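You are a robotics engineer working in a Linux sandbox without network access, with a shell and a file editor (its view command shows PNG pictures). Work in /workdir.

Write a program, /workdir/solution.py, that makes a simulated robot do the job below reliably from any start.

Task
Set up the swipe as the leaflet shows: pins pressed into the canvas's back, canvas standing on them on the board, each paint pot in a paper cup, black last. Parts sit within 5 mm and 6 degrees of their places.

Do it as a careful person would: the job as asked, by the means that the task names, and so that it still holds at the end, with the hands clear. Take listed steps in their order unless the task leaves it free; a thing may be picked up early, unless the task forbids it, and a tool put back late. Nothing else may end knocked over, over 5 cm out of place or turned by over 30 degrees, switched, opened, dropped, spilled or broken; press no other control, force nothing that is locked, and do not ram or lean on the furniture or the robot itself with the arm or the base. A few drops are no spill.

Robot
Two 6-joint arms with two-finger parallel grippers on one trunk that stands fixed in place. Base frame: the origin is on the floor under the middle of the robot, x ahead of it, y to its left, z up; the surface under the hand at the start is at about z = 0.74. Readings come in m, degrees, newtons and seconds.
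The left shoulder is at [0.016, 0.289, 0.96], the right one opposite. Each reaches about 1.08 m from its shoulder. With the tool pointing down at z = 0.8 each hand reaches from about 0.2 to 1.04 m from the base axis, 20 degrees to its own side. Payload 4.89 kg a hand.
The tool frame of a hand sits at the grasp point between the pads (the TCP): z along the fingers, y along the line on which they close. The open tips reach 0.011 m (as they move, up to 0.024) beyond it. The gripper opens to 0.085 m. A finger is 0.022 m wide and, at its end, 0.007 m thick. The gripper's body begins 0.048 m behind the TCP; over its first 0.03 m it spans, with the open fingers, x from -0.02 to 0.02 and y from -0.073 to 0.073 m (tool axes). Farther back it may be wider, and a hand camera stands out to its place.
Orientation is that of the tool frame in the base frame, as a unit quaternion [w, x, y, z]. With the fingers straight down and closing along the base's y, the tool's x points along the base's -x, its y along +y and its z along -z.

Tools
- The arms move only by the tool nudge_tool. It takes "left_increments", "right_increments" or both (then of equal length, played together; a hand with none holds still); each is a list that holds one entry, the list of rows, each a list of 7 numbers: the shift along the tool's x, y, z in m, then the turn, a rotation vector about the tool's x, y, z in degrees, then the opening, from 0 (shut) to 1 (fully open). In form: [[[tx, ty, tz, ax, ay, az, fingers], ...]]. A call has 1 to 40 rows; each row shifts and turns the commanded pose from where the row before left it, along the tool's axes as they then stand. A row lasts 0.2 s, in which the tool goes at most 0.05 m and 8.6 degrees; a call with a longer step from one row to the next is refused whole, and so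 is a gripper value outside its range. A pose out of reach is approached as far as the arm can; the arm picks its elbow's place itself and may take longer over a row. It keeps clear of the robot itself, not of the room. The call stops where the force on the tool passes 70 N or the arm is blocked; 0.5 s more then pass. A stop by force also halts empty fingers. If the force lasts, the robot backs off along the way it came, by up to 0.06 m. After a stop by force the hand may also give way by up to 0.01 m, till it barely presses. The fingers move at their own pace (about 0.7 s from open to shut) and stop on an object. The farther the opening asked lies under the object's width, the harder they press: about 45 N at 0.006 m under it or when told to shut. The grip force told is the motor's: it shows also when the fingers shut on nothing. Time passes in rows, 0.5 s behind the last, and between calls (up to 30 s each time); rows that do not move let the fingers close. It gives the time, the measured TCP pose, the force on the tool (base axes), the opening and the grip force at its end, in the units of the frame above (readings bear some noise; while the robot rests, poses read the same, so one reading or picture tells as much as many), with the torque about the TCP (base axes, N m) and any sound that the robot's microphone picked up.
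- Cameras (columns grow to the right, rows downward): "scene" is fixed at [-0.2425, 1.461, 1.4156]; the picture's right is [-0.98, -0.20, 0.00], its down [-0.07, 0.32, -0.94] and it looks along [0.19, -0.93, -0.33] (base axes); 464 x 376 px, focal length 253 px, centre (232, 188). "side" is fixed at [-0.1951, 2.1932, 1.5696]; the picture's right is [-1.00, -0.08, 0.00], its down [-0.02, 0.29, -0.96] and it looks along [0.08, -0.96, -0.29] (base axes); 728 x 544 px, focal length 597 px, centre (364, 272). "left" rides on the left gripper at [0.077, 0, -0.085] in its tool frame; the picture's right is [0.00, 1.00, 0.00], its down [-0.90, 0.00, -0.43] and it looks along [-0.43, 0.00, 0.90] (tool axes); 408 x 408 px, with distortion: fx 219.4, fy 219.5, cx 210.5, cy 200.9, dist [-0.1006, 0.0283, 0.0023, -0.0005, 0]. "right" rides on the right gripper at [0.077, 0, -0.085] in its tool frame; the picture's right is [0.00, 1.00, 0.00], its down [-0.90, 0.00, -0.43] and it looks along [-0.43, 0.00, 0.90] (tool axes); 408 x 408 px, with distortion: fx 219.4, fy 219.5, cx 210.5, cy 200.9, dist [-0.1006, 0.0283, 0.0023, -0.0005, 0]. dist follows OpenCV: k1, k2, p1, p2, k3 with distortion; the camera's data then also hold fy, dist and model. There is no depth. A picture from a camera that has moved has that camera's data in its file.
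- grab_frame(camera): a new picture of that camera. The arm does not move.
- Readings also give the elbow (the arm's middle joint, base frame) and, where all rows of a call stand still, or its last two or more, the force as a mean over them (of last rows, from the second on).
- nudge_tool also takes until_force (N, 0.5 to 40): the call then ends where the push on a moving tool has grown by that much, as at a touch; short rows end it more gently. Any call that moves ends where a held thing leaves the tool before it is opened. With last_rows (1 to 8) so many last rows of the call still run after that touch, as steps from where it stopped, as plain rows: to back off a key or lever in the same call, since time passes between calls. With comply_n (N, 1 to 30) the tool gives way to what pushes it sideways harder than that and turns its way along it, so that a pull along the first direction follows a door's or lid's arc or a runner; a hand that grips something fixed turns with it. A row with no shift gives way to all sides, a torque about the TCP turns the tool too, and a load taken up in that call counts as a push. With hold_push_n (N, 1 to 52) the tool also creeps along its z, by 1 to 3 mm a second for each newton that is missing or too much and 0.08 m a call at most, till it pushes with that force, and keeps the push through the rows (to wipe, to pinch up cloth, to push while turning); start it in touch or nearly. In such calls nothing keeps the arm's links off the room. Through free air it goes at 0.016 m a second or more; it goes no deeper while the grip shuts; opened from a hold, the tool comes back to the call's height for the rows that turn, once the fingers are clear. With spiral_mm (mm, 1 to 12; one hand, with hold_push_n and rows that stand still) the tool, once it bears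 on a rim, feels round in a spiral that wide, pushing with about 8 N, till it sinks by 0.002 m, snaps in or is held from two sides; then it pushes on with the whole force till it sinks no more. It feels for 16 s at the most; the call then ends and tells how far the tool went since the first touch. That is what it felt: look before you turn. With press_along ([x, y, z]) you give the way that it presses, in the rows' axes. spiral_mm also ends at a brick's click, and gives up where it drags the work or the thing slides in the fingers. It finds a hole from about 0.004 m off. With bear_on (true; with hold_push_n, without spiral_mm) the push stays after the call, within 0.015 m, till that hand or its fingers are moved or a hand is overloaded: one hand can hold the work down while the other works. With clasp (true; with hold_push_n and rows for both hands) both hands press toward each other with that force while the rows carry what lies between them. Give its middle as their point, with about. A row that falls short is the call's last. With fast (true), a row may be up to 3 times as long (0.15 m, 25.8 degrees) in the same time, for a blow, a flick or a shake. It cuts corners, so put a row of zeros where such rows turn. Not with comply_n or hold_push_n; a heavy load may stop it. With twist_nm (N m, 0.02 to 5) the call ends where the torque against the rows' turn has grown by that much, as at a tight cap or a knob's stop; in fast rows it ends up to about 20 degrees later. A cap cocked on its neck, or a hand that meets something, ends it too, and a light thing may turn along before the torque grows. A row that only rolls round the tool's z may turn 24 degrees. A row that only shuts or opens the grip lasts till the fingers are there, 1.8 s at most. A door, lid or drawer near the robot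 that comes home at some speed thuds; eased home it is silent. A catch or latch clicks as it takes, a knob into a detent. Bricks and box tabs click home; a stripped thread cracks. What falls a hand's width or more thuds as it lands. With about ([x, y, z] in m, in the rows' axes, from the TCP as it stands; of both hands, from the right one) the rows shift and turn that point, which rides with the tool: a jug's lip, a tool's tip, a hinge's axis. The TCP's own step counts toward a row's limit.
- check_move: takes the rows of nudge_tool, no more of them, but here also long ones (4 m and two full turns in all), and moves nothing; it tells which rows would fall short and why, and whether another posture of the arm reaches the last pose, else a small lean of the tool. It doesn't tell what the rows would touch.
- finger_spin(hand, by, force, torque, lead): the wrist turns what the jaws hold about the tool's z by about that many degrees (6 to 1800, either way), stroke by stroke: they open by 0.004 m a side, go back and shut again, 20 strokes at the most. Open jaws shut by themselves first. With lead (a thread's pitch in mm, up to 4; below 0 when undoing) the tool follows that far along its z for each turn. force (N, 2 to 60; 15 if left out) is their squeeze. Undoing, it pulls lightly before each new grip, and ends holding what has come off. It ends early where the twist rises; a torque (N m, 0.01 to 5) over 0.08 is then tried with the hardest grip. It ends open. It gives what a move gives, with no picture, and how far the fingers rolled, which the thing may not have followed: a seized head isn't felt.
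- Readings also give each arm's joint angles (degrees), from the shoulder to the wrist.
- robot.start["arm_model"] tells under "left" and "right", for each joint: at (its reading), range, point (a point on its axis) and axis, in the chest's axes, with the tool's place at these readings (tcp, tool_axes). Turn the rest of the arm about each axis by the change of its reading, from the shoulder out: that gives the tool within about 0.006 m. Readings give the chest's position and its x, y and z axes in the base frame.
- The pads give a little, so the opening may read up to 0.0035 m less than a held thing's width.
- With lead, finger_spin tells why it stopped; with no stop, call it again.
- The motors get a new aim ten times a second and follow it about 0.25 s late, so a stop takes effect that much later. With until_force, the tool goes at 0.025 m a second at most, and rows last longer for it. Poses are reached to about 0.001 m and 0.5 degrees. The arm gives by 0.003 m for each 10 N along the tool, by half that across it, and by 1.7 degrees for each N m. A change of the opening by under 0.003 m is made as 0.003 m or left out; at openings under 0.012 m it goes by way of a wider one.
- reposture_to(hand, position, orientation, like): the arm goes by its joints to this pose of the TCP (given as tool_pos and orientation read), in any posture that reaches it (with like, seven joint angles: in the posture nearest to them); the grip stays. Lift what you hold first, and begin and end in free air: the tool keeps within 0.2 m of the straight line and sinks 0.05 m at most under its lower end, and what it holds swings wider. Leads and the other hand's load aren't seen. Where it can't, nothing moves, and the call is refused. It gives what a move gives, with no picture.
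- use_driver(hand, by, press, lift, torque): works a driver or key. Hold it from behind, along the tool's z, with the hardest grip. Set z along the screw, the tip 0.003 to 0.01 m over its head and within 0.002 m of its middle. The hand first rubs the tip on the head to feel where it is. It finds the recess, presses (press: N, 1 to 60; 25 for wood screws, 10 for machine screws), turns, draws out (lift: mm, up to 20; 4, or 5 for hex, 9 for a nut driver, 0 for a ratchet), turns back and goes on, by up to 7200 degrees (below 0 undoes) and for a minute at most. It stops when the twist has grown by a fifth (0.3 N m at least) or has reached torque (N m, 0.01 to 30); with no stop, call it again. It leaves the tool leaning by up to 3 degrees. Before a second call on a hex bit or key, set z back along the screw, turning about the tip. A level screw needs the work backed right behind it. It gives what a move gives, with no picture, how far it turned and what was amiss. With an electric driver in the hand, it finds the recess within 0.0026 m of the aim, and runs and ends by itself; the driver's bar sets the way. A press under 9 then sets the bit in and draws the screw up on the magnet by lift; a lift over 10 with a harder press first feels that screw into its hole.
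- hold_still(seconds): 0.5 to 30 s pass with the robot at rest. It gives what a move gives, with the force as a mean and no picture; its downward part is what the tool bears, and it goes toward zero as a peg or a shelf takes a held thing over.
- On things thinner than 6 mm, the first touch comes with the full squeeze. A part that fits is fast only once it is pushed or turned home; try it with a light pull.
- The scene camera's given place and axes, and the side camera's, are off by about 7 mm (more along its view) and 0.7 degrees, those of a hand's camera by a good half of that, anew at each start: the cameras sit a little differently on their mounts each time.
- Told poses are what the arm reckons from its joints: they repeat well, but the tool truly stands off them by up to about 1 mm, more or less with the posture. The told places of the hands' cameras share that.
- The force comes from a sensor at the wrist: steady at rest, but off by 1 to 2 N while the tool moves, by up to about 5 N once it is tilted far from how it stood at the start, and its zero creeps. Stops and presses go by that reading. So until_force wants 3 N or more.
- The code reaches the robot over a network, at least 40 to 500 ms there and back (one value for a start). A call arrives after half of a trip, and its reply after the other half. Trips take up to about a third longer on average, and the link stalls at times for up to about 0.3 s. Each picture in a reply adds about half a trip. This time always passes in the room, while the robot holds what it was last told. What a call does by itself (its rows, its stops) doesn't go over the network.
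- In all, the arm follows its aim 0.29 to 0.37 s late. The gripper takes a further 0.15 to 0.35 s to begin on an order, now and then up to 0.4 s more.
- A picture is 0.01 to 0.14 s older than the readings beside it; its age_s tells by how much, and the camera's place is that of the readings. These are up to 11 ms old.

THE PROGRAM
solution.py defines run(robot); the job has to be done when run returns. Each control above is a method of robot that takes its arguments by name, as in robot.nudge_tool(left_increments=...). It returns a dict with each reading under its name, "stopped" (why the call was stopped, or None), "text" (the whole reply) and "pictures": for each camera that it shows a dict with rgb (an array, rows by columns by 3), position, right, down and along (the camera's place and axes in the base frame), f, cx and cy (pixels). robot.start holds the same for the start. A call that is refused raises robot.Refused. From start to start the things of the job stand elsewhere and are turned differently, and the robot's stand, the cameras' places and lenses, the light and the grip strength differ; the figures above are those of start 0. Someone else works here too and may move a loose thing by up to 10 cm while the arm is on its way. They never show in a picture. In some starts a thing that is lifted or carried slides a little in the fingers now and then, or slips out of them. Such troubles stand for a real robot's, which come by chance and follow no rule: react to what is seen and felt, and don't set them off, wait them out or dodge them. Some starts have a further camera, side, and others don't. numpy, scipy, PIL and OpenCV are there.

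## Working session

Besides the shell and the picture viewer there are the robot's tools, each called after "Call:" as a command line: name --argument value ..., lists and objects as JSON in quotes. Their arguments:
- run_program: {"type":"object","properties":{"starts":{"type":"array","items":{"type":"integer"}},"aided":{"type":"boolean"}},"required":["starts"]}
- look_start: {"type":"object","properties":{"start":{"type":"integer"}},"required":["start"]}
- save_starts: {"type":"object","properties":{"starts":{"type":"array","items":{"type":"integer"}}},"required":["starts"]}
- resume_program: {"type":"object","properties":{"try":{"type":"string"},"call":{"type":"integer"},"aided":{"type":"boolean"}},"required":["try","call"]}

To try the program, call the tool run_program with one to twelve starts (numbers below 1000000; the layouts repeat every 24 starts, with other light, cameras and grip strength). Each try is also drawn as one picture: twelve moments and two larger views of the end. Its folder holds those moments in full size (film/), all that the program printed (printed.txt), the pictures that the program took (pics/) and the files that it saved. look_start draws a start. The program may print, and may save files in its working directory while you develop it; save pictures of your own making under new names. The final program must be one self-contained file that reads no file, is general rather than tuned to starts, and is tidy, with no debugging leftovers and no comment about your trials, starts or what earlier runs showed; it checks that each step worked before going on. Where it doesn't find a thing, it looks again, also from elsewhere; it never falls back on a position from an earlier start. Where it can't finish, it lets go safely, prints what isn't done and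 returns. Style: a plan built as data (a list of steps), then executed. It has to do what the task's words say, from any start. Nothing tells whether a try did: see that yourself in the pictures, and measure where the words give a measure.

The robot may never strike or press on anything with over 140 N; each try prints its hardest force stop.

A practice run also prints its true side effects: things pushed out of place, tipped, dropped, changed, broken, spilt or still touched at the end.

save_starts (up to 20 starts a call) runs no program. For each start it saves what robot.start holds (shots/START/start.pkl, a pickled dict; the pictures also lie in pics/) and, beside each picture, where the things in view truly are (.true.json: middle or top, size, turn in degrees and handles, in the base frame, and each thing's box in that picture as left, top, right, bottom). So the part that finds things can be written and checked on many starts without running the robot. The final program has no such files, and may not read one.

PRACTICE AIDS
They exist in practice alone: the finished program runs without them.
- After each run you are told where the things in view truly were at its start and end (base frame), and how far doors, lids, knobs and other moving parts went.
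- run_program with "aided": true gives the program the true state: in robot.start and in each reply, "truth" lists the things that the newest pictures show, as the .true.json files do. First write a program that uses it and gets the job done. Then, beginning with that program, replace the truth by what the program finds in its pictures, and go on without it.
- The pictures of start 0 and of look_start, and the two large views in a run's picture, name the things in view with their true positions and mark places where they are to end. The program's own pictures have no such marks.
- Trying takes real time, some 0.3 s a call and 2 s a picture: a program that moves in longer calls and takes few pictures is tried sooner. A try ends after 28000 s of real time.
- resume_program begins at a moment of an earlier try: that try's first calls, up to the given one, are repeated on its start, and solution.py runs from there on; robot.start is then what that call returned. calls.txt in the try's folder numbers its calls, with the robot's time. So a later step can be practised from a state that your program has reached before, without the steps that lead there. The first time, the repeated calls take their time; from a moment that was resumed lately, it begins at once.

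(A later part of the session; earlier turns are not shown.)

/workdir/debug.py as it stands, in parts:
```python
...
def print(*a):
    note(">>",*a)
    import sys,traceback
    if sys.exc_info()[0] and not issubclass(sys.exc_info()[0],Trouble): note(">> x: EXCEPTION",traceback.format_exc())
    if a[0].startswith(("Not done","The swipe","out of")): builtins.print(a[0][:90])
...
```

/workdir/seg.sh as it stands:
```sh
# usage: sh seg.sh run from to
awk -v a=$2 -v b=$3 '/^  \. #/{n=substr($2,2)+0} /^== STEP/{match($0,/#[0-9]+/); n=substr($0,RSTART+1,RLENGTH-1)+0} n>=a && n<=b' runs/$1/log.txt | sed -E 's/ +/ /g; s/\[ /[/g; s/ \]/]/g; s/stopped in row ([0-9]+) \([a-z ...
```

```bash
cd /workdir && for s in $(ls runs | grep -E '^0(2[5-7]|38)'); do grep -B1 -A4 "held thing left" runs/$s/log.txt | grep -E "^  \. #|TRUTH" | head -12| sed -E "s/ +/ /g; s/\[ /[/g; s/ \]/]/g; s/^/$s/; s/F\[[^]]*\]//; s/stopped in//" | cut -c1-150; done; for x in "025_start30 205 207" "026_start39 281 283" "026_start44 213 215" "026_start44 226 228"; do sh seg.sh $x 150; done
```

```text
025_start16 . #28 83.8 l [0.9846 0.4644 0.7679] e[0.2 -0.2 1.]  g0.0196 25.9 
025_start16 . #29 89.4 l [0.9538 0.4841 0.812] e[22.6 -13.5 1.1]  g0.0121 0.1  row 26 (left hand): the held thing left
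025_start16 TRUTH pin prior-true [16. 8.5 -51.] tilt 114 95 gone [0.993, 0.492, 0.752]
025_start16 . #151 415.3 r [0.7239 -0.4507 0.7983] e[0.1 -0.3 -0.4]  g0.0704 0.0 
025_start16 . #152 417.6 r [0.723 -0.4509 0.7978] e[-0.8 -0.5 -0.9]  g0.0504 0.1  row 1 (right hand): the held thing left
025_start16 . #153 425.2 r [0.9142 0.1466 0.8904] e[-0.8 -0.3 0.6]  g0.0508 0.7 
025_start16 TRUTH cup prior-true [-0.1 1.2 -0.2] tilt 0 0 seen-true [-0.5 1. -0.6] 0
025_start16 . #169 469.9 r [0.7031 -0.3216 0.7989] e[-0.9 1.7 0.8]  g0.0704 0.0 
025_start16 . #170 471.9 r [0.7036 -0.3221 0.7989] e[-0.4 1.2 0.8]  g0.0599 0.2  row 1 (right hand): the held thing left
025_start16 . #171 473.7 r [0.7036 -0.3222 0.7984] e[0. -0.1 -0.5]  g0.05 1.0 
025_start16 . #172 479.1 r [0.9162 0.0795 0.8906] e[0.8 0.3 0.2]  g0.05 0.8 
025_start16 . #300 792.8 r [0.9311 -0.3692 0.8205] e[0.8 -0.8 1.7]  g0.0576 25.5 
025_start17 . #205 551.4 r [0.6424 -0.1723 0.7983] e[-0.2 0.5 1.]  g0.0703 0.0 
025_start17 . #206 553.6 r [0.6427 -0.1721 0.7982] e[0.1 0.7 0.9]  g0.0508 1.2  row 1 (right hand): the held thing left
025_start17 . #207 561.6 r [0.8649 0.1964 0.8909] e[0.6 -0.3 0.7]  g0.0504 0.5 
025_start17 TRUTH cup prior-true [0.8 0.4 0.2] tilt 0 1 seen-true [0.2 0.4 0.] 0
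025_start18 . #220 557.9 r [0.6994 -0.2994 0.7976] e[0.9 0.4 -0.8]  g0.0704 0.0 
025_start18 . #221 560.0 r [0.6997 -0.2995 0.7976] e[1.2 0.3 -0.8]  g0.0508 1.0  row 1 (right hand): the held thing left
025_start18 . #222 566.7 r [0.9144 -0.1069 0.8897] e[-0.1 0.1 0.1]  g0.0504 1.0 
025_start18 TRUTH cup prior-true [0.3 0.2 0.5] tilt 0 0 seen-true [-0.3 -0.4 -0.1] 1
025_start21 . #154 404.4 r [0.7696 -0.314 0.7988] e[-0.1 -1.2 -3.1]  g0.0704 0.1 
025_start21 . #155 407.1 r [0.7695 -0.3137 0.7987] e[-0.2 -0.9 -3.2]  g0.0504 1.1  row 1 (right hand): the held thing left
025_start21 . #156 412.2 r [0.8654 0.1469 0.8908] e[-0.1 -0.6 0.1]  g0.05 0.9 
025_start21 TRUTH cup prior-true [0. -0.6 0.4] tilt 0 0 seen-true [-2.2 -0.3 4.] 0
025_start21 . #176 456.3 r [0.7726 -0.2257 0.7978] e[0.4 -0.3 0.]  g0.07 0.0 
025_start21 . #177 458.9 r [0.7724 -0.2264 0.7976] e[0.2 -1. -0.2]  g0.05 0.4  row 1 (right hand): the held thing left
025_start21 . #178 463.4 r [0.8659 0.0793 0.8898] e[0.1 0.2 0.2]  g0.05 0.7 
025_start21 TRUTH cup prior-true [-0.9 -0.8 0.6] tilt 0 1 seen-true [-1.7 -0.3 3.8] 0
025_start27 . #199 574.3 r [0.7462 -0.3792 0.7961] e[0.4 0.9 -0.6]  g0.0704 0.0 
025_start27 . #200 576.6 r [0.7463 -0.3792 0.7962] e[0.5 0.9 -0.5]  g0.0504 0.0  row 1 (right hand): the held thing left
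025_start27 . #201 581.2 r [0.8653 -0.1752 0.8878] e[-0.2 0.1 -0.4]  g0.0508 0.4 
025_start27 TRUTH cup prior-true [-0.2 -1.2 0.9] tilt 0 1 seen-true [-0.9 -0.6 3.9] 0
025_start28 . #171 493.8 r [0.6454 -0.3827 0.7979] e[0.2 1. -0.2]  g0.07 0.0 
025_start28 . #172 495.8 r [0.6455 -0.3827 0.7974] e[0.3 1. -0.7]  g0.05 0.7  row 1 (right hand): the held thing left
025_start28 . #173 503.3 r [0.8646 0.029 0.8904] e[-0.7 0.5 1.]  g0.05 0.9 
025_start28 TRUTH cup prior-true [0.3 -0.4 -0.4] tilt 0 0 seen-true [0.4 0.1 -0.2] 0
025_start28 . #190 541.4 r [0.7725 -0.2654 0.7967] e[-0.6 0.2 0.8]  g0.0516 0.2 
025_start28 . #191 542.4 r [0.7727 -0.2653 0.8216] e[-91.6 -226.5 -67.1]  g0.05 0.3  row 1 (right hand): the held thing left
025_start28 TRUTH cup prior-true [-0.6 0.7 0.5] tilt 0 0 seen-true [-1.1 0.7 1.2] 0
025_start28 . #193 548.6 r [0.8636 -0.0387 0.8891] e[-0.7 0.1 0.4]  g0.05 0.4 
025_start28 . #221 615.0 r [0.8021 -0.3556 0.796] e[0.2 -1.3 -0.7]  g0.07 0.2 
025_start28 . #222 617.4 r [0.8022 -0.3556 0.7964] e[0.3 -1.3 -0.3]  g0.0504 1.8  row 1 (right hand): the held thing left
025_start28 . #223 621.4 r [0.8643 -0.1759 0.8883] e[-0. 0.2 -0.1]  g0.0504 0.9 
025_start28 TRUTH cup prior-true [-0.2 0.2 0.6] tilt 0 0 seen-true [-2.1 -0.1 5.1] 0
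025_start29 . #138 375.7 r [0.7734 -0.2845 0.7983] e[-0.7 -0.2 0.7]  g0.0704 0.0 
025_start29 . #139 377.8 r [0.7732 -0.2845 0.7987] e[-0.9 -0.2 1.1]  g0.0456 12.6  row 1 (right hand): the held thing left
025_start29 . #140 378.9 r [0.7732 -0.2845 0.7984] e[0. 0. -0.3]  g0.0503 0.8 
025_start29 . #141 383.7 r [0.8647 0.0967 0.8901] e[-0.2 0.1 -0.3]  g0.0503 1.0 
025_start29 . #154 411.6 r [0.6781 -0.3852 0.7986] e[-0.2 0.6 -1.2]  g0.0704 0.0 
025_start29 . #155 413.9 r [0.678 -0.3851 0.7977] e[-0.3 0.7 -2.1]  g0.05 0.5  row 1 (right hand): the held thing left
025_start29 . #156 422.5 r [0.8657 0.0281 0.8895] e[1.3 -0.3 -0.2]  g0.05 0.8 
025_start29 TRUTH cup prior-true [0.7 0.2 0.9] tilt 0 0 seen-true [-1.7 0.1 4.3] 0
025_start29 . #191 514.0 r [0.7721 -0.4008 0.7968] e[0.8 0.3 2.1]  g0.0704 0.1 
025_start29 . #192 516.2 r [0.7719 -0.4008 0.7963] e[0.6 0.3 1.6]  g0.05 0.7  row 1 (right hand): the held thing left
025_start29 . #193 520.7 r [0.8638 -0.1081 0.888] e[-0.7 -0.1 -0.3]  g0.05 1.2 
025_start29 TRUTH cup prior-true [0.4 -0.2 0.8] tilt 0 0 seen-true [-0.2 0.3 3.6] 0
025_start30 . #205 547.7 r [0.7131 -0.4337 0.798] e[-0.5 -0.2 0.]  g0.0703 0.2 
025_start30 . #206 549.8 r [0.7133 -0.4334 0.7978] e[-0.3 0.1 -0.2]  g0.0512 0.1  row 1 (right hand): the held thing left
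025_start30 . #207 555.2 r [0.9169 -0.0216 0.8899] e[0.5 0. 0.1]  g0.0495 0.1 
025_start30 TRUTH cup prior-true [-27.8 33.9 -95.3] tilt 0 0 gone [0.917, 0.046, 0.78]
025_start30 . #242 672.7 r [0.7234 -0.352 0.7987] e[0.9 0.7 0.8]  g0.0432 6.4 
025_start30 . #243 673.5 r [0.7232 -0.352 0.822] e[-191.9 -262.3 -68.7]  g0.0502 1.8  row 1 (right hand): the held thing left
025_start30 TRUTH cup prior-true [1. 1. 1.5] tilt 0 0 seen-true [0.3 0.5 1.1] 0
025_start30 . #245 682.3 r [0.915 -0.089 0.8904] e[-0.1 0.7 -0.3]  g0.0502 1.3 
025_start31 . #170 459.3 r [0.6624 -0.4847 0.7973] e[-0.1 0.3 0.3]  g0.0704 0.1 
025_start31 . #171 461.3 r [0.6625 -0.4847 0.7971] e[-0. 0.3 0.1]  g0.0517 1.0  row 1 (right hand): the held thing left
025_start31 . #172 462.1 r [0.6625 -0.4847 0.7973] e[0. 0. 0.2]  g0.05 0.9 
025_start31 . #173 467.2 r [0.866 -0.0715 0.8885] e[0.1 -0.2 -0.8]  g0.05 0.6 
025_start31 . #185 492.6 r [0.6631 -0.4037 0.7967] e[-0.8 0.2 -0.6]  g0.07 0.1 
025_start31 . #186 495.0 r [0.6632 -0.4037 0.7973] e[-0.7 0.2 -0.]  g0.0547 1.9  row 1 (right hand): the held thing left
025_start31 . #187 495.9 r [0.6632 -0.4037 0.7975] e[0. 0. 0.2]  g0.0504 1.2 
025_start31 . #188 501.0 r [0.8655 -0.1392 0.8893] e[0.2 -0. -0.2]  g0.0504 0.6 
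025_start31 . #200 525.1 r [0.7642 -0.3744 0.7955] e[-0.4 1. -1.2]  g0.07 0.0 
025_start31 . #201 527.3 r [0.765 -0.3745 0.7952] e[0.4 0.9 -1.5]  g0.0592 0.0  row 1 (right hand): the held thing left
025_start31 . #202 529.3 r [0.7649 -0.3744 0.7955] e[-0.1 0.1 0.3]  g0.05 1.0 
025_start31 . #203 532.9 r [0.8669 -0.2066 0.888] e[-0.1 0.2 0.5]  g0.05 0.9 
026_start33 . #131 359.2 r [0.6597 -0.335 0.7977] e[-0.3 -0.4 -0.7]  g0.0703 0.0 
026_start33 . #132 361.2 r [0.6597 -0.3351 0.798] e[-0.3 -0.5 -0.4]  g0.05 0.9  row 1 (right hand): the held thing left
026_start33 . #133 367.4 r [0.8649 0.1462 0.8905] e[0.4 0.3 0.5]  g0.05 0.6 
026_start33 TRUTH cup prior-true [-0. 1.1 0.] tilt 0 0 seen-true [-0.6 1.1 3.3] 0
026_start33 . #164 444.2 r [0.7866 -0.253 0.7985] e[0.2 -0.9 0.5]  g0.0703 0.1 
026_start33 . #165 446.3 r [0.7865 -0.2526 0.7988] e[0.1 -0.5 0.8]  g0.0458 17.6  row 1 (right hand): the held thing left
026_start33 . #166 447.3 r [0.7865 -0.2526 0.7987] e[0. 0. -0.1]  g0.0508 1.2 
026_start33 . #167 451.5 r [0.8641 0.0098 0.8906] e[-0.1 0.4 -0.1]  g0.0504 0.4 
026_start33 . #179 479.4 r [0.7867 -0.3524 0.7978] e[-0.1 0.5 1.2]  g0.0703 0.0 
026_start33 . #180 481.5 r [0.7867 -0.3524 0.7982] e[-0.1 0.5 1.6]  g0.0504 1.3  row 1 (right hand): the held thing left
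026_start33 . #181 485.9 r [0.8627 -0.0577 0.89] e[-0.7 0.2 -0.2]  g0.05 0.3 
026_start33 TRUTH cup prior-true [0.5 0.7 -0.4] tilt 0 0 seen-true [0.5 1. -0.7] 0
026_start34 . #154 424.6 r [0.8146 -0.4541 0.7992] e[-0.1 -0.7 1.3]  g0.0705 0.1 
026_start34 . #155 426.8 r [0.8146 -0.4544 0.7996] e[-0.1 -1. 1.7]  g0.0467 13.2  row 1 (right hand): the held thing left
026_start34 . #156 428.5 r [0.8146 -0.4544 0.7997] e[0. 0. 0.1]  g0.0508 0.5 
026_start34 . #157 434.3 r [0.8663 0.0958 0.8918] e[0.1 -0.2 0.1]  g0.0508 1.0 
026_start34 . #192 521.9 r [0.6481 -0.2722 0.7983] e[-0.4 -0.4 -0.5]  g0.0705 0.0 
026_start34 . #193 524.1 r [0.6481 -0.2722 0.7986] e[-0.4 -0.4 -0.2]  g0.0505 0.8  row 1 (right hand): the held thing left
026_start34 . #194 531.5 r [0.8646 0.0285 0.8908] e[-0.6 -0. 0.2]  g0.0505 0.5 
026_start34 TRUTH cup prior-true [0.5 0.7 -0.6] tilt 0 0 seen-true [1.1 0.5 0.2] 0
026_start34 . #253 664.2 r [0.6392 -0.375 0.7959] e[-2.2 -2.4 -1.1]  g0.0705 0.0 
026_start34 . #254 666.6 r [0.6392 -0.3751 0.796] e[-2.2 -2.5 -1.]  g0.0505 1.4  row 1 (right hand): the held thing left
026_start34 . #255 671.6 r [0.8633 -0.1757 0.8879] e[-0.4 0.2 -0.1]  g0.0505 0.4 
026_start34 TRUTH cup prior-true [-0.4 0.9 0.6] tilt 0 0 seen-true [-2.2 0.4 4.8] 0
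026_start37 . #214 595.5 r [0.8336 -0.3697 0.7971] e[-0.2 0.6 -0.1]  g0.0703 0.0 
026_start37 . #215 597.7 r [0.8337 -0.3696 0.797] e[-0.1 0.7 -0.2]  g0.0502 0.6  row 1 (right hand): the held thing left
026_start37 . #216 601.5 r [0.9158 -0.2068 0.8889] e[0. 0.3 -0.1]  g0.0502 0.5 
026_start37 TRUTH cup prior-true [-0.2 0.7 0.6] tilt 0 0 seen-true [-1.8 0.9 4.5] 0
026_start38 . #205 577.5 r [0.6829 -0.1974 0.7981] e[-0.6 -0.4 0.4]  g0.0698 0.0 
026_start38 . #206 579.5 r [0.6828 -0.1981 0.798] e[-0.7 -1.1 0.3]  g0.0593 0.0  row 1 (right hand): the held thing left
026_start38 . #207 580.6 r [0.6828 -0.1981 0.7983] e[0. 0. 0.3]  g0.0499 1.2 
026_start38 . #208 587.6 r [0.8641 0.0608 0.8911] e[-0.5 0.1 0.8]  g0.0499 0.9 
026_start39 . #234 739.2 r [0.7438 -0.3376 0.799] e[0.1 -0.4 1.1]  g0.0541 0.0 
026_start39 . #235 740.3 r [0.7438 -0.3377 0.8227] e[-170.6 -316.9 -68.3]  g0.0504 1.6  row 1 (right hand): the held thing left
026_start39 TRUTH cup prior-true [-0.4 0. -0.4] tilt 0 1 seen-true [-0.1 0.2 -0.] 0
026_start39 . #237 749.0 r [0.9142 -0.0206 0.8913] e[-0.2 0.2 0.3]  g0.0499 1.0 
026_start39 . #267 828.8 r [0.7524 -0.5451 0.7972] e[0.2 -0.1 -0.6]  g0.0705 0.1 
026_start39 . #268 831.0 r [0.7524 -0.545 0.7974] e[0.2 0. -0.4]  g0.0504 0.9  row 1 (right hand): the held thing left
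026_start39 . #269 836.2 r [0.915 -0.1577 0.8895] e[0.7 0.4 0.1]  g0.0499 0.8 
026_start39 TRUTH cup prior-true [-0.9 0.6 0.6] tilt 0 0 seen-true [-1.2 0.2 3.4] 0
026_start44 . #214 573.2 r [0.845 -0.2487 0.7997] e[-1. -1.1 -0.3]  g0.0469 19.3 
026_start44 . #215 574.2 r [0.8456 -0.2484 0.8536] e[-68.8 -258.7 -38.1]  g0.0502 0.0  row 2 (right hand): the held thing left
026_start44 TRUTH cup prior-true [-18.7 -1.8 -50.] tilt 0 0 gone [0.844, -0.248, 0.768]
026_start44 . #227 596.7 r [0.8197 -0.3341 0.7985] e[-0.1 -0. 0.2]  g0.0505 1.2 
026_start44 . #228 598.0 r [0.8198 -0.3341 0.8926] e[-94.7 -343.9 2.1]  g0.0495 0.0  row 5 (right hand): the held thing left
026_start44 TRUTH cup prior-true [-31.4 -1.2 -88.2] tilt 0 0 gone [0.82, -0.333, 0.768]
026_start44 . #238 618.5 r [0.8286 -0.4988 0.7986] e[0.3 -0.1 -0.1]  g0.0703 0.0 
026_start44 . #239 620.8 r [0.8287 -0.4988 0.7984] e[0.4 -0.1 -0.3]  g0.0502 0.1  row 1 (right hand): the held thing left
026_start44 . #240 629.1 r [0.914 0.0104 0.8907] e[-0.8 0.3 0.3]  g0.0502 0.9 
026_start44 TRUTH cup prior-true [-0.9 0.5 -0.1] tilt 0 1 seen-true [-1.4 0.4 2.8] 0
026_start44 . #266 689.3 r [0.8201 -0.3335 0.7976] e[-0.2 0.5 -0.1]  g0.07 0.0 
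026_start44 . #267 691.2 r [0.82 -0.3335 0.7973] e[-0.3 0.5 -0.4]  g0.0597 0.5  row 1 (right hand): the held thing left
026_start46 . #254 711.2 r [0.7692 -0.2696 0.7965] e[0.2 -0.1 -0.9]  g0.0701 0.1 
026_start46 . #255 713.3 r [0.7692 -0.2697 0.7963] e[0.2 -0.2 -1.1]  g0.0499 0.3  row 1 (right hand): the held thing left
026_start46 . #256 718.0 r [0.8646 -0.1066 0.8882] e[0.2 0.9 -0.1]  g0.0499 1.4 
026_start46 TRUTH cup prior-true [-0.4 0.1 0.5] tilt 0 0 seen-true [-0.4 -0.2 0.9] 0
027_start43 . #31 95.8 l [0.7462 0.3982 0.7654] e[0.1 0.8 -0.6]  g0.0195 22.1 
027_start43 . #32 98.7 l [0.712 0.4543 0.8051] e[11.5 -17.5 14.7]  g0.0117 0.1  row 10 (left hand): the held thing left
027_start43 TRUTH pin prior-true [26.8 1.5 -39.9] tilt 95 95 gone [0.719, 0.459, 0.752]
038_start48 . #164 496.9 r [0.6662 -0.4622 0.7974] e[-2.6 1.4 0.]  g0.07 0.0 
038_start48 . #165 499.3 r [0.6662 -0.4624 0.7979] e[-2.6 1.2 0.5]  g0.0451 17.0  row 1 (right hand): the held thing left
038_start48 . #166 500.6 r [0.6662 -0.4624 0.7979] e[0. 0. 0.]  g0.0504 0.7 
038_start48 . #167 505.9 r [0.8644 -0.0709 0.8893] e[0.7 0.4 -0.6]  g0.0504 0.7 
038_start48 . #193 573.1 r [0.8058 -0.4746 0.796] e[0.2 0. -0.4]  g0.07 0.0 
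038_start48 . #194 576.0 r [0.8058 -0.4747 0.7961] e[0.2 -0.1 -0.3]  g0.0504 1.1  row 1 (right hand): the held thing left
038_start48 . #195 580.7 r [0.8632 -0.2087 0.8883] e[-0.5 0.2 0.2]  g0.0504 0.6 
038_start48 TRUTH cup prior-true [-0.1 1. 0.3] tilt 0 0 seen-true [-2. 0.7 4.4] 0
038_start48 . #208 611.6 r [0.7743 -0.3784 0.797] e[-0.5 -0.5 -0.7]  g0.0703 0.1 
038_start48 . #209 614.0 r [0.7744 -0.3784 0.797] e[-0.4 -0.5 -0.7]  g0.0504 1.4  row 1 (right hand): the held thing left
038_start48 . #210 617.8 r [0.8641 -0.276 0.8889] e[-0.1 0.2 -0.1]  g0.0501 0.4 
038_start48 TRUTH cup prior-true [0.8 1. 0.5] tilt 0 0 seen-true [-1.7 0.5 4.4] 0
038_start49 . #177 512.9 r [0.8637 -0.3151 0.7984] e[0.2 -1.1 0.6]  g0.0703 0.1 
038_start49 . #178 514.8 r [0.8637 -0.3152 0.7987] e[0.2 -1.2 0.9]  g0.05 1.2  row 1 (right hand): the held thing left
038_start49 . #179 520.0 r [0.9137 0.1468 0.8908] e[-0.3 -0.2 0.1]  g0.05 0.5 
038_start49 TRUTH cup prior-true [-0.4 0.4 0.2] tilt 0 0 seen-true [-0.6 0.6 0.3] 0
038_start49 . #196 565.7 r [0.8003 -0.2245 0.7982] e[-0.3 0.6 0.1]  g0.0703 0.0 
038_start49 . #197 568.2 r [0.8003 -0.2247 0.7989] e[-0.3 0.4 0.8]  g0.0429 0.1  row 1 (right hand): the held thing left
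038_start49 . #198 569.1 r [0.8002 -0.2248 0.7986] e[-0.1 -0.1 -0.3]  g0.05 0.8 
038_start49 . #199 573.7 r [0.9139 0.0784 0.8913] e[-0.9 -0.4 0.7]  g0.05 0.0 
038_start49 . #231 650.7 r [0.7998 -0.4258 0.7984] e[-0.6 0.2 -0.7]  g0.0703 0.2 
038_start49 . #232 652.3 r [0.7996 -0.4257 0.7977] e[-0.8 0.3 -1.4]  g0.05 1.1  row 1 (right hand): the held thing left
038_start49 . #233 657.1 r [0.9155 -0.057 0.8893] e[0.1 0.1 -0.4]  g0.05 0.8 
038_start49 TRUTH cup prior-true [0.2 -1.4 -0.2] tilt 0 0 seen-true [-0.4 -0.6 3.2] 1
038_start50 . #45 117.5 l [0.7522 0.4196 0.7672] e[0.5 0.5 0.6]  g0.0205 25.5 
038_start50 . #46 123.4 l [0.9106 0.4455 0.8098] e[-26.4 -3.8 17.6]  g0.0119 0.1  row 27 (left hand): the held thing left
038_start50 TRUTH pin prior-true [-0.9 -11.8 -44.2] tilt 98 95 gone [0.897, 0.432, 0.752]
038_start51 . #31 91.3 l [1.0193 0.3695 0.7653] e[-0.7 -0.2 0.5]  g0.0195 41.1 
038_start51 . #32 93.5 l [1.0111 0.3515 0.8186] e[76.9 162.1 -5.5]  g0.012 0.0  row 7 (left hand): the held thing left 
038_start51 TRUTH pin prior-true [77. -0.7 19.3] tilt 92 180 gone [0.989, 0.385, 0.762]
038_start52 . #137 407.9 r [0.6856 -0.2592 0.7977] e[-0.2 0.6 -0.2]  g0.0703 0.1 
038_start52 . #138 410.3 r [0.6854 -0.2593 0.7982] e[-0.4 0.5 0.3]  g0.0528 0.1  row 1 (right hand): the held thing left
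038_start52 . #139 411.5 r [0.6852 -0.2592 0.7985] e[-0.2 0.1 0.3]  g0.0502 0.5 
038_start52 . #140 416.7 r [0.865 0.0969 0.8908] e[-0.4 0.4 0.3]  g0.0502 0.6 
038_start52 . #183 522.2 r [0.7141 -0.482 0.7973] e[0.7 -0.3 0.1]  g0.0469 25.6 
038_start52 . #184 523.2 r [0.7142 -0.4823 0.8208] e[-150.2 -374.1 -68.5]  g0.0502 1.0  row 1 (right hand): the held thing left
038_start52 TRUTH cup prior-true [0.1 0.6 -4.] tilt 0 0 seen-true [0.1 0.4 0.5] 0
038_start52 . #186 529.3 r [0.8644 -0.1075 0.8892] e[-0. 0.7 -0.1]  g0.0502 0.6 
038_start63 . #187 536.4 r [0.834 -0.323 0.7976] e[-0.3 -0.8 -1.1]  g0.0704 0.1 
038_start63 . #188 538.6 r [0.8339 -0.323 0.7974] e[-0.4 -0.8 -1.3]  g0.0508 0.5  row 1 (right hand): the held thing left
038_start63 . #189 543.5 r [0.9145 0.046 0.8899] e[-0.3 -0.1 0.5]  g0.0508 0.3 
038_start63 TRUTH cup prior-true [0.1 -0.1 -0.] tilt 0 0 seen-true [-1.1 -0.2 3.3] 0
038_start67 . #227 579.5 r [0.7379 -0.3391 0.798] e[1.2 -0. 1.3]  g0.07 0.0 
038_start67 . #228 582.0 r [0.738 -0.3391 0.7976] e[1.3 -0. 0.9]  g0.0496 0.1  row 1 (right hand): the held thing left
038_start67 . #229 583.0 r [0.7379 -0.3395 0.822] e[-177.6 -281.9 -67.6]  g0.0496 0.5  row 1 (right hand): the held thing left
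038_start67 TRUTH cup prior-true [-0.6 -0.7 -0.1] tilt 0 0 seen-true [-3.5 -0.2 4.] 0
038_start67 . #231 590.0 r [0.9144 -0.0574 0.89] e[-1.1 0.2 0.4]  g0.0496 0.9 
038_start68 . #212 540.8 r [0.8456 -0.2483 0.7994] e[-0.4 -0.4 1.2]  g0.0451 12.2 
038_start68 . #213 541.6 r [0.8458 -0.2485 0.8308] e[-68.7 -190.3 -60.6]  g0.0499 1.7  row 2 (right hand): the held thing left
038_start68 TRUTH cup prior-true [-3. 0.1 -8.4] tilt 0 0 seen-true [-1.6 0.4 1.5] 0
038_start68 . #215 546.0 r [0.9137 -0.058 0.8916] e[-0.8 0.2 0.2]  g0.0499 0.5 
038_start70 . #177 493.2 r [0.7687 -0.269 0.7983] e[-0.9 -1.8 0.5]  g0.0705 0.1 
038_start70 . #178 495.3 r [0.7686 -0.2692 0.7973] e[-1. -2. -0.5]  g0.0505 1.1  row 1 (right hand): the held thing left
038_start70 . #179 501.4 r [0.8647 0.0968 0.8894] e[-0.1 0.2 0.1]  g0.0505 1.0 
038_start70 TRUTH cup prior-true [0.3 0.8 -0.5] tilt 0 0 seen-true [0.1 0.6 3.1] 1
038_start70 . #225 619.2 r [0.6595 -0.3865 0.7971] e[1. -0.3 -0.6]  g0.0705 0.0 
038_start70 . #226 621.4 r [0.6597 -0.3865 0.7971] e[1.2 -0.3 -0.6]  g0.0505 0.8  row 1 (right hand): the held thing left
038_start70 . #227 627.7 r [0.8655 -0.1083 0.8889] e[0.1 0.6 -0.2]  g0.0505 1.3 
038_start70 TRUTH cup prior-true [0.3 0. -0.2] tilt 0 0 seen-true [0.3 -0. 0.2] 0
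038_start70 . #240 656.0 r [0.6741 -0.2697 0.7965] e[-0.1 0.8 -0.3]  g0.07 0.1 
038_start70 . #241 658.1 r [0.6741 -0.2697 0.7954] e[-0.1 0.8 -1.4]  g0.0532 0.0  row 1 (right hand): the held thing left
038_start70 . #242 660.3 r [0.6743 -0.2696 0.7953] e[0.2 0.1 -0.1]  g0.0505 0.8 
038_start70 . #243 664.8 r [0.8658 -0.1754 0.8878] e[0.7 0.4 0.5]  g0.0505 0.6 
038_start71 . #186 586.0 r [0.7101 -0.4756 0.7987] e[-0.3 0.6 1.3]  g0.0706 0.0 
038_start71 . #187 588.5 r [0.71 -0.4755 0.7982] e[-0.4 0.7 0.8]  g0.05 1.4  row 1 (right hand): the held thing left
038_start71 . #188 594.7 r [0.8667 0.0959 0.8903] e[0.4 -0.1 0.1]  g0.05 0.8 
038_start71 TRUTH cup prior-true [0.6 -1.1 0.2] tilt 0 1 seen-true [-1.6 -0.5 3.8] 1
038_start71 . #222 679.4 r [0.6493 -0.2714 0.7964] e[-0.2 -0.9 0.5]  g0.0706 0.1 
038_start71 . #223 681.7 r [0.6495 -0.2714 0.7963] e[-0. -0.9 0.4]  g0.0508 2.4  row 1 (right hand): the held thing left
038_start71 . #224 687.5 r [0.8646 -0.04 0.8879] e[0. 0.1 -0.4]  g0.0504 0.6 
038_start71 TRUTH cup prior-true [-0. 0.7 -0.1] tilt 0 1 seen-true [-0. 0.5 0.] 0
038_start95 . #178 511.5 r [0.7097 -0.4757 0.7982] e[-0.3 -0.7 -0.4]  g0.0704 0.0 
038_start95 . #179 513.4 r [0.7098 -0.4755 0.7987] e[-0.2 -0.5 0.1]  g0.05 1.6  row 1 (right hand): the held thing left
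038_start95 . #180 519.4 r [0.8644 0.096 0.8901] e[-1.1 0.2 -0.6]  g0.05 1.2 
038_start95 TRUTH cup prior-true [0.4 -0.3 -0.] tilt 0 0 seen-true [-1.6 -0. 4.2] 0
038_start95 . #193 545.8 r [0.7672 -0.376 0.7981] e[-0. -1.2 -0.4]  g0.0704 0.0 
038_start95 . #194 547.9 r [0.767 -0.376 0.7981] e[-0.2 -1.2 -0.4]  g0.0503 1.0  row 1 (right hand): the held thing left
038_start95 . #195 552.9 r [0.8662 0.028 0.8905] e[0.4 -0.1 0.4]  g0.0503 0.5 
038_start95 TRUTH cup prior-true [-0.4 0.3 0.2] tilt 0 1 seen-true [-2.3 0.2 4.] 0
038_start95 . #223 614.4 r [0.6482 -0.2712 0.7972] e[0.2 0.4 0.6]  g0.0704 0.1 
038_start95 . #224 616.5 r [0.6483 -0.2708 0.7968] e[0.3 0.8 0.2]  g0.0503 0.4  row 1 (right hand): the held thing left
038_start95 . #225 622.5 r [0.8653 -0.1081 0.8885] e[-0.1 -0.3 -0.3]  g0.05 0.8 
038_start95 TRUTH cup prior-true [0.5 -1.3 -0.1] tilt 0 0 seen-true [-1.7 -0.8 3.6] 0
 . #205 547.7 r [0.7131 -0.4337 0.798] e[-0.5 -0.2 0.] F[0.5 2. -1.1] g0.0703 0.2 
 . #206 549.8 r [0.7133 -0.4334 0.7978] e[-0.3 0.1 -0.2] F[0.1 1.3 -0.4] g0.0512 0.1 @1 the held thing left
 . #207 555.2 r [0.9169 -0.0216 0.8899] e[0.5 0. 0.1] F[0.2 1.5 -0.8] g0.0495 0.1 
 look v058 right
 tight [0.0475 -0.038 -0.2107] 0.8 0.24 0.0495 0.1
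 TRUTH cup prior-true [-27.8 33.9 -95.3] tilt 0 0 gone [0.917, 0.046, 0.78]
>> cup 2 in the rack: the cup has slipped out
 . #281 864.1 r [0.7099 -0.4267 0.7971] e[0.2 0. 0.1] F[0.7 -1. 0.5] g0.0699 0.0 
 . #282 865.8 r [0.71 -0.4268 0.7976] e[0.3 -0.1 0.6] F[0.3 -1. 1.1] g0.0507 1.7 
 . #283 870.5 r [0.8514 -0.2874 0.892] e[-63.2 -62.5 2.4] F[0.3 -0.4 0.7] g0.0499 0.1 @19 the held thing lef
 look v078 right
 tight [2.6081 0.2907 1.9843] 0.57 -0.11 0.0499 0.1
 TRUTH cup prior-true [57.3 51.3 -85.3] tilt 0 0 gone [0.809, -0.339, 0.768]
>> cup 5 in the rack: the cup has slipped out
 . #213 571.9 r [0.8453 -0.2487 0.7989] e[-0.7 -1.1 -1.1] F[-0.5 -1.7 0.9] g0.0703 0.1 
 . #214 573.2 r [0.845 -0.2487 0.7997] e[-1. -1.1 -0.3] F[-1.6 -1.9 4.3] g0.0469 19.3 
 . #215 574.2 r [0.8456 -0.2484 0.8536] e[-68.8 -258.7 -38.1] F[-0.2 -2.1 0.5] g0.0502 0.0 @2 the held thing left
 look v062 right
 tight [3.3392 0.0359 3.1303] 0.42 -0.01 0.0502 0.0
 TRUTH cup prior-true [-18.7 -1.8 -50.] tilt 0 0 gone [0.844, -0.248, 0.768]
>> cup 3 in the rack: the cup has slipped out
 . #226 595.4 r [0.8197 -0.3341 0.7982] e[-0.1 -0. -0.1] F[-0.3 -2. 0.9] g0.07 0.0 
 . #227 596.7 r [0.8197 -0.3341 0.7985] e[-0.1 -0. 0.2] F[-0.3 -1.8 1.4] g0.0505 1.2 
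 . #228 598.0 r [0.8198 -0.3341 0.8926] e[-94.7 -343.9 2.1] F[-0.3 -1.5 1.] g0.0495 0.0 @5 the held thing left
 look v067 right
 tight [0.0614 -0.0221 0.0088] 0.3 0.03 0.0495 0.0
 TRUTH cup prior-true [-31.4 -1.2 -88.2] tilt 0 0 gone [0.82, -0.333, 0.768]
>> cup 3 in the rack: the cup has slipped out
```

```bash
cd /workdir && python - <<'E'
import re,glob,numpy as np
np.set_printoptions(precision=1,suppress=True)
H=[];C=[]
for f in sorted(glob.glob('runs/0[123]*/log.txt')):
    n=f.split('/')[1]; first=True
    for l in open(f):
        if l.startswith('   handover') or (l.startswith('   canvas in hand') and first):
            v=np.array(re.sub(r'[\[\]]',' ',l.split('[',1)[1]).split(),float)
            (H if 'handover' in l else C).append((n,v))
            if 'in hand' in l: first=False
for name,X in (('handover',H),('in hand',C)):
    A=np.array([v for _,v in X]); print(name,len(A),np.median(A,0),A.std(0))
    m=np.median(A,0)
    for n,v in X:
        if np.linalg.norm(v[:3]-m[:3])>3 or np.linalg.norm(v[3:6]-m[3:6])>3: print('  ',n,v)
E
```

```text
handover 36 [-0.1  0.5 -0.6 -0.2 -0.3  0.1  0.7] [0.6 1.5 1.5 0.6 0.8 0.2 0.1]
   025_start21 [-0.2  1.2 -3.9 -1.7 -0.3  0.2  0.6]
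   026_start32 [-0.3  1.5 -4.1 -1.6 -0.8  0.2  0.6]
   026_start33 [-1.2  4.  -3.5 -0.4 -1.3  0.2  0.7]
   026_start34 [ 0.6 -2.6 -0.4 -0.   0.8 -0.5  0.8]
   026_start46 [ 0.1  2.5 -3.6  0.  -0.3  0.3  0.8]
   038_start95 [-0.6  0.4 -3.6 -0.3 -0.9  0.3  0.8]
in hand 36 [-0.7 -0.  -0.7  0.   0.1  0.   0.9] [0.7 1.6 0.3 0.1 0.1 0.4 0.1]
   021_start2 [-0.1  3.2 -0.9 -0.1  0.2 -0.7  0.9]
   038_start71 [-1.4  3.6 -0.2  0.  -0.  -0.5  0.9]
```

```bash
cd /workdir && ls && wc -l src/*.py && cat build.sh && cat debug.py && cat troubles.sh seg.sh resume.sh
```

```text
G.pkl
all.txt
ana.py
build.sh
debug.py
dev.py
exp.py
feat.py
held.pkl
heldtest.py
layouts.pkl
lib.py
log.txt
main.py
mode.py
mount_left.pkl
mount_right.pkl
oval.py
pics
pinheld.pkl
pinheld.py
pinrev.pkl
pinrev.py
plantest.py
rack.pkl
racktest.py
resume.sh
runs
seg.sh
shots
solution.py
src
src_v1
src_v2
src_v3
src_v4
src_v5
start0
sumlog.sh
t1.py
t10.py
t11.py
t12.py
t2.py
t3.py
t4.py
t5.py
t6.py
t7.py
t8.py
t9.py
tmp1.py
tools.py
troubles.sh
up.log
up.pkl
upana.py
upana2.py
upana3.py
upfeat.py
x.py
   147 src/a_geometry.py
   211 src/b_arms.py
   310 src/c_vision.py
   290 src/d_things.py
   182 src/e_scene.py
   180 src/f_planner.py
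   710 src/g_steps.py
    45 src/h_plan.py
  2075 total
cd /workdir; cat src/*.py debug.py ${1:-/dev/null} > solution.py; python -c "import ast;ast.parse(open('solution.py').read())"


import pickle, builtins, time as _time, os as _os, base64 as _b64
np.set_printoptions(precision=4,suppress=True,linewidth=200,legacy='1.25')
_log=open('log.txt','w',buffering=1)
def note(*a): builtins.print(*a,file=_log)
def print(*a):
    note(">>",*a)
    import sys,traceback
    if sys.exc_info()[0] and not issubclass(sys.exc_info()[0],Trouble): note(">> x: EXCEPTION",traceback.format_exc())
    if a[0].startswith(("Not done","The swipe","out of")): builtins.print(a[0][:90])
_calls=[0]; _t0=_time.time(); RESUME=None; SKIP=None; DEADLINE=1e18
_drop=[]
class _Counting:
    def __init__(self,robot): self._r=robot; self.start=robot.start; self.Refused=robot.Refused
    def __getattr__(self,name):
        f=getattr(self._r,name)
        def call(**k):
            _calls[0]+=1
            if _drop and name=='nudge_tool':
                rows=[v for n,v in k.items() if n.endswith('increments')][0][0]
                n=min(_drop.pop(),len(rows)-4); note('   DROP at row',n,'of',len(rows))
                rows[n:]=[r[:6]+[min(r[6]+0.2,1)] for r in rows[n:]]
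            return f(**k)
        return call
class _Late(Exception): pass
def trace(h):
    if _time.time()>DEADLINE: raise _Late()
    p,R=h.measured(); L=h.reply
    extra=[l for l in L['text'].split('\n') if not l.startswith(('left','right','chest','time_s','truth','stopped')) and l.strip()]
    note(f"  . #{_calls[0]} {L['time_s']:.1f} {h.side[0]} {p} e{np.round((p-h.at)*1000,1)} F{h.force} g{h.gap} {h.squeeze} {(L['stopped'] or '')[:50]}",*[e[:150] for e in extra])
_n=[0]
def truth_note(view,thing,seen):
    ts=[t for t in (view.truth or []) if thing.kind in t['name'] and thing.colour in t['name']]
    if ts:
        ref=lambda x: x.at+x.axis*{'pin':0.022,'cup':0.0275,'pot':0.038}[x.kind]
        t=min(ts,key=lambda t:np.linalg.norm(ref(thing)-t['centre']))
        note('   TRUTH',thing.kind,'prior-true',np.round((ref(thing)-t['centre'])@view.tool_axes*1000,1),'tilt',round(angle_between(thing.axis,-UP)),t.get('tilt'),
             *(['seen-true',np.round((ref(seen)-t['centre'])@view.tool_axes*1000,1),round(angle_between(seen.axis,-UP))] if seen else ['gone',t['centre']]))
def _saved_look(self):
    r=self.robot.grab_frame(camera=self.side); pic=r['pictures'][self.side]; _n[0]+=1
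    v=View(pic,self.mount,self.gap,*self.measured())
    pickle.dump(dict(picture=pic,mount=self.mount.copy(),gap=v.gap,at=v.tool_at,axes=v.tool_axes,side=self.side,truth=r.get('truth')),open(f'v{_n[0]:03d}.pkl','wb'))
    note(f'  look v{_n[0]:03d} {self.side}')
    v.number=_n[0]; v.truth=r.get('truth')
    return v
Hand.look=_saved_look
def checkpoint(job,step):
    note(f'== STEP {step.name} #{_calls[0]} real {_time.time()-_t0:.0f} cpu {_time.process_time():.0f}')
    sc=dict(vars(job.scene)); sc['loose']=[vars(t) for t in sc['loose']]; sc['misses']=[]
    st=dict(calls=_calls[0],n=_n[0],scene=sc,tuned=[h.side for h in job.tuned],extra=dict(fast=job.fast,canvas_placed=job.canvas_placed,lost=job.lost,wary=job.wary),grip={h.side:g for h,g in job.canvas_grip.items()},
            hands=[{k:({a:b for a,b in v.items() if a not in('pictures','truth','arm_model')} if k=='reply' else v) for k,v in vars(h).items() if k!='robot'} for h in job.hands])
    pickle.dump(st,open(f's{_calls[0]:03d}.pkl','wb'))
_init=Job.__init__
def _job_init(self,robot):
    robot=_Counting(robot)
    if RESUME:
        st=pickle.loads(_b64.b64decode(RESUME)); robot.start=st['hands'][0]['reply']
    _init(self,robot)
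    note('cwd',_os.getcwd())
    if RESUME:
        _calls[0]=st['calls']; _n[0]=st['n']
        for h,d in zip(self.hands,st['hands']): vars(h).update(d)
        by={h.side:h for h in self.hands}
        vars(self.scene).update(st['scene']); self.scene.loose=[Thing(**t) for t in st['scene']['loose']]
        vars(self).update(st['extra']); self.tuned+=[by[s] for s in st['tuned']]; self.canvas_grip.update({by[s]:g for s,g in st['grip'].items()})
Job.__init__=_job_init
_plan=make_plan
def make_plan(job):
    plan=_plan(job)
    return [s for s in plan if not (SKIP and SKIP(job,s.name))]
_run=run
def run(robot):
    try: _run(robot)
    except _Late: print('out of real time')

_STARTS=[0.5488,0.5822,0.6467,0.5281,0.5869,0.6192,0.5441,0.5509,0.7038,0.5317,0.7072,0.556,0.6152,0.6411,0.6572,0.548,0.6126,0.5714,0.5331,0.5133,0.6522,0.5353,0.5335,0.522]
def which(job):
    x=round(job.left.robot.start['left_tool_pos'][0],4)
    return _STARTS.index(x) if x in _STARTS else -1
for s in "$@"; do echo "--- $s"; awk '/^  \. #/{n=$2} /^== STEP/{st=$3" "$4} /^>>/{ if ($0 !~ /The swipe/) { sub(/^>> [^:]*: /,""); sub(/the commanded pose.*/,""); printf " [%s %s: %s]", st, n, substr($0,1,70)}} END{print ""}' runs/$s/log.txt; done
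# usage: sh seg.sh run from to
awk -v a=$2 -v b=$3 '/^  \. #/{n=substr($2,2)+0} /^== STEP/{match($0,/#[0-9]+/); n=substr($0,RSTART+1,RLENGTH-1)+0} n>=a && n<=b' runs/$1/log.txt | sed -E 's/ +/ /g; s/\[ /[/g; s/ \]/]/g; s/stopped in row ([0-9]+) \([a-z]+ hand\):/@\1/; s/; the commanded pose.*//' | cut -c1-${4:-150}
# usage: sh resume.sh runs/NNN_startK CALL [extra]
cd /workdir; f=$(printf "%s/s%03d.pkl" $1 $2); (echo "RESUME='$(base64 -w0 $f)'"; cat ${3:-/dev/null}) > /tmp/res.py; sh build.sh /tmp/res.py
```

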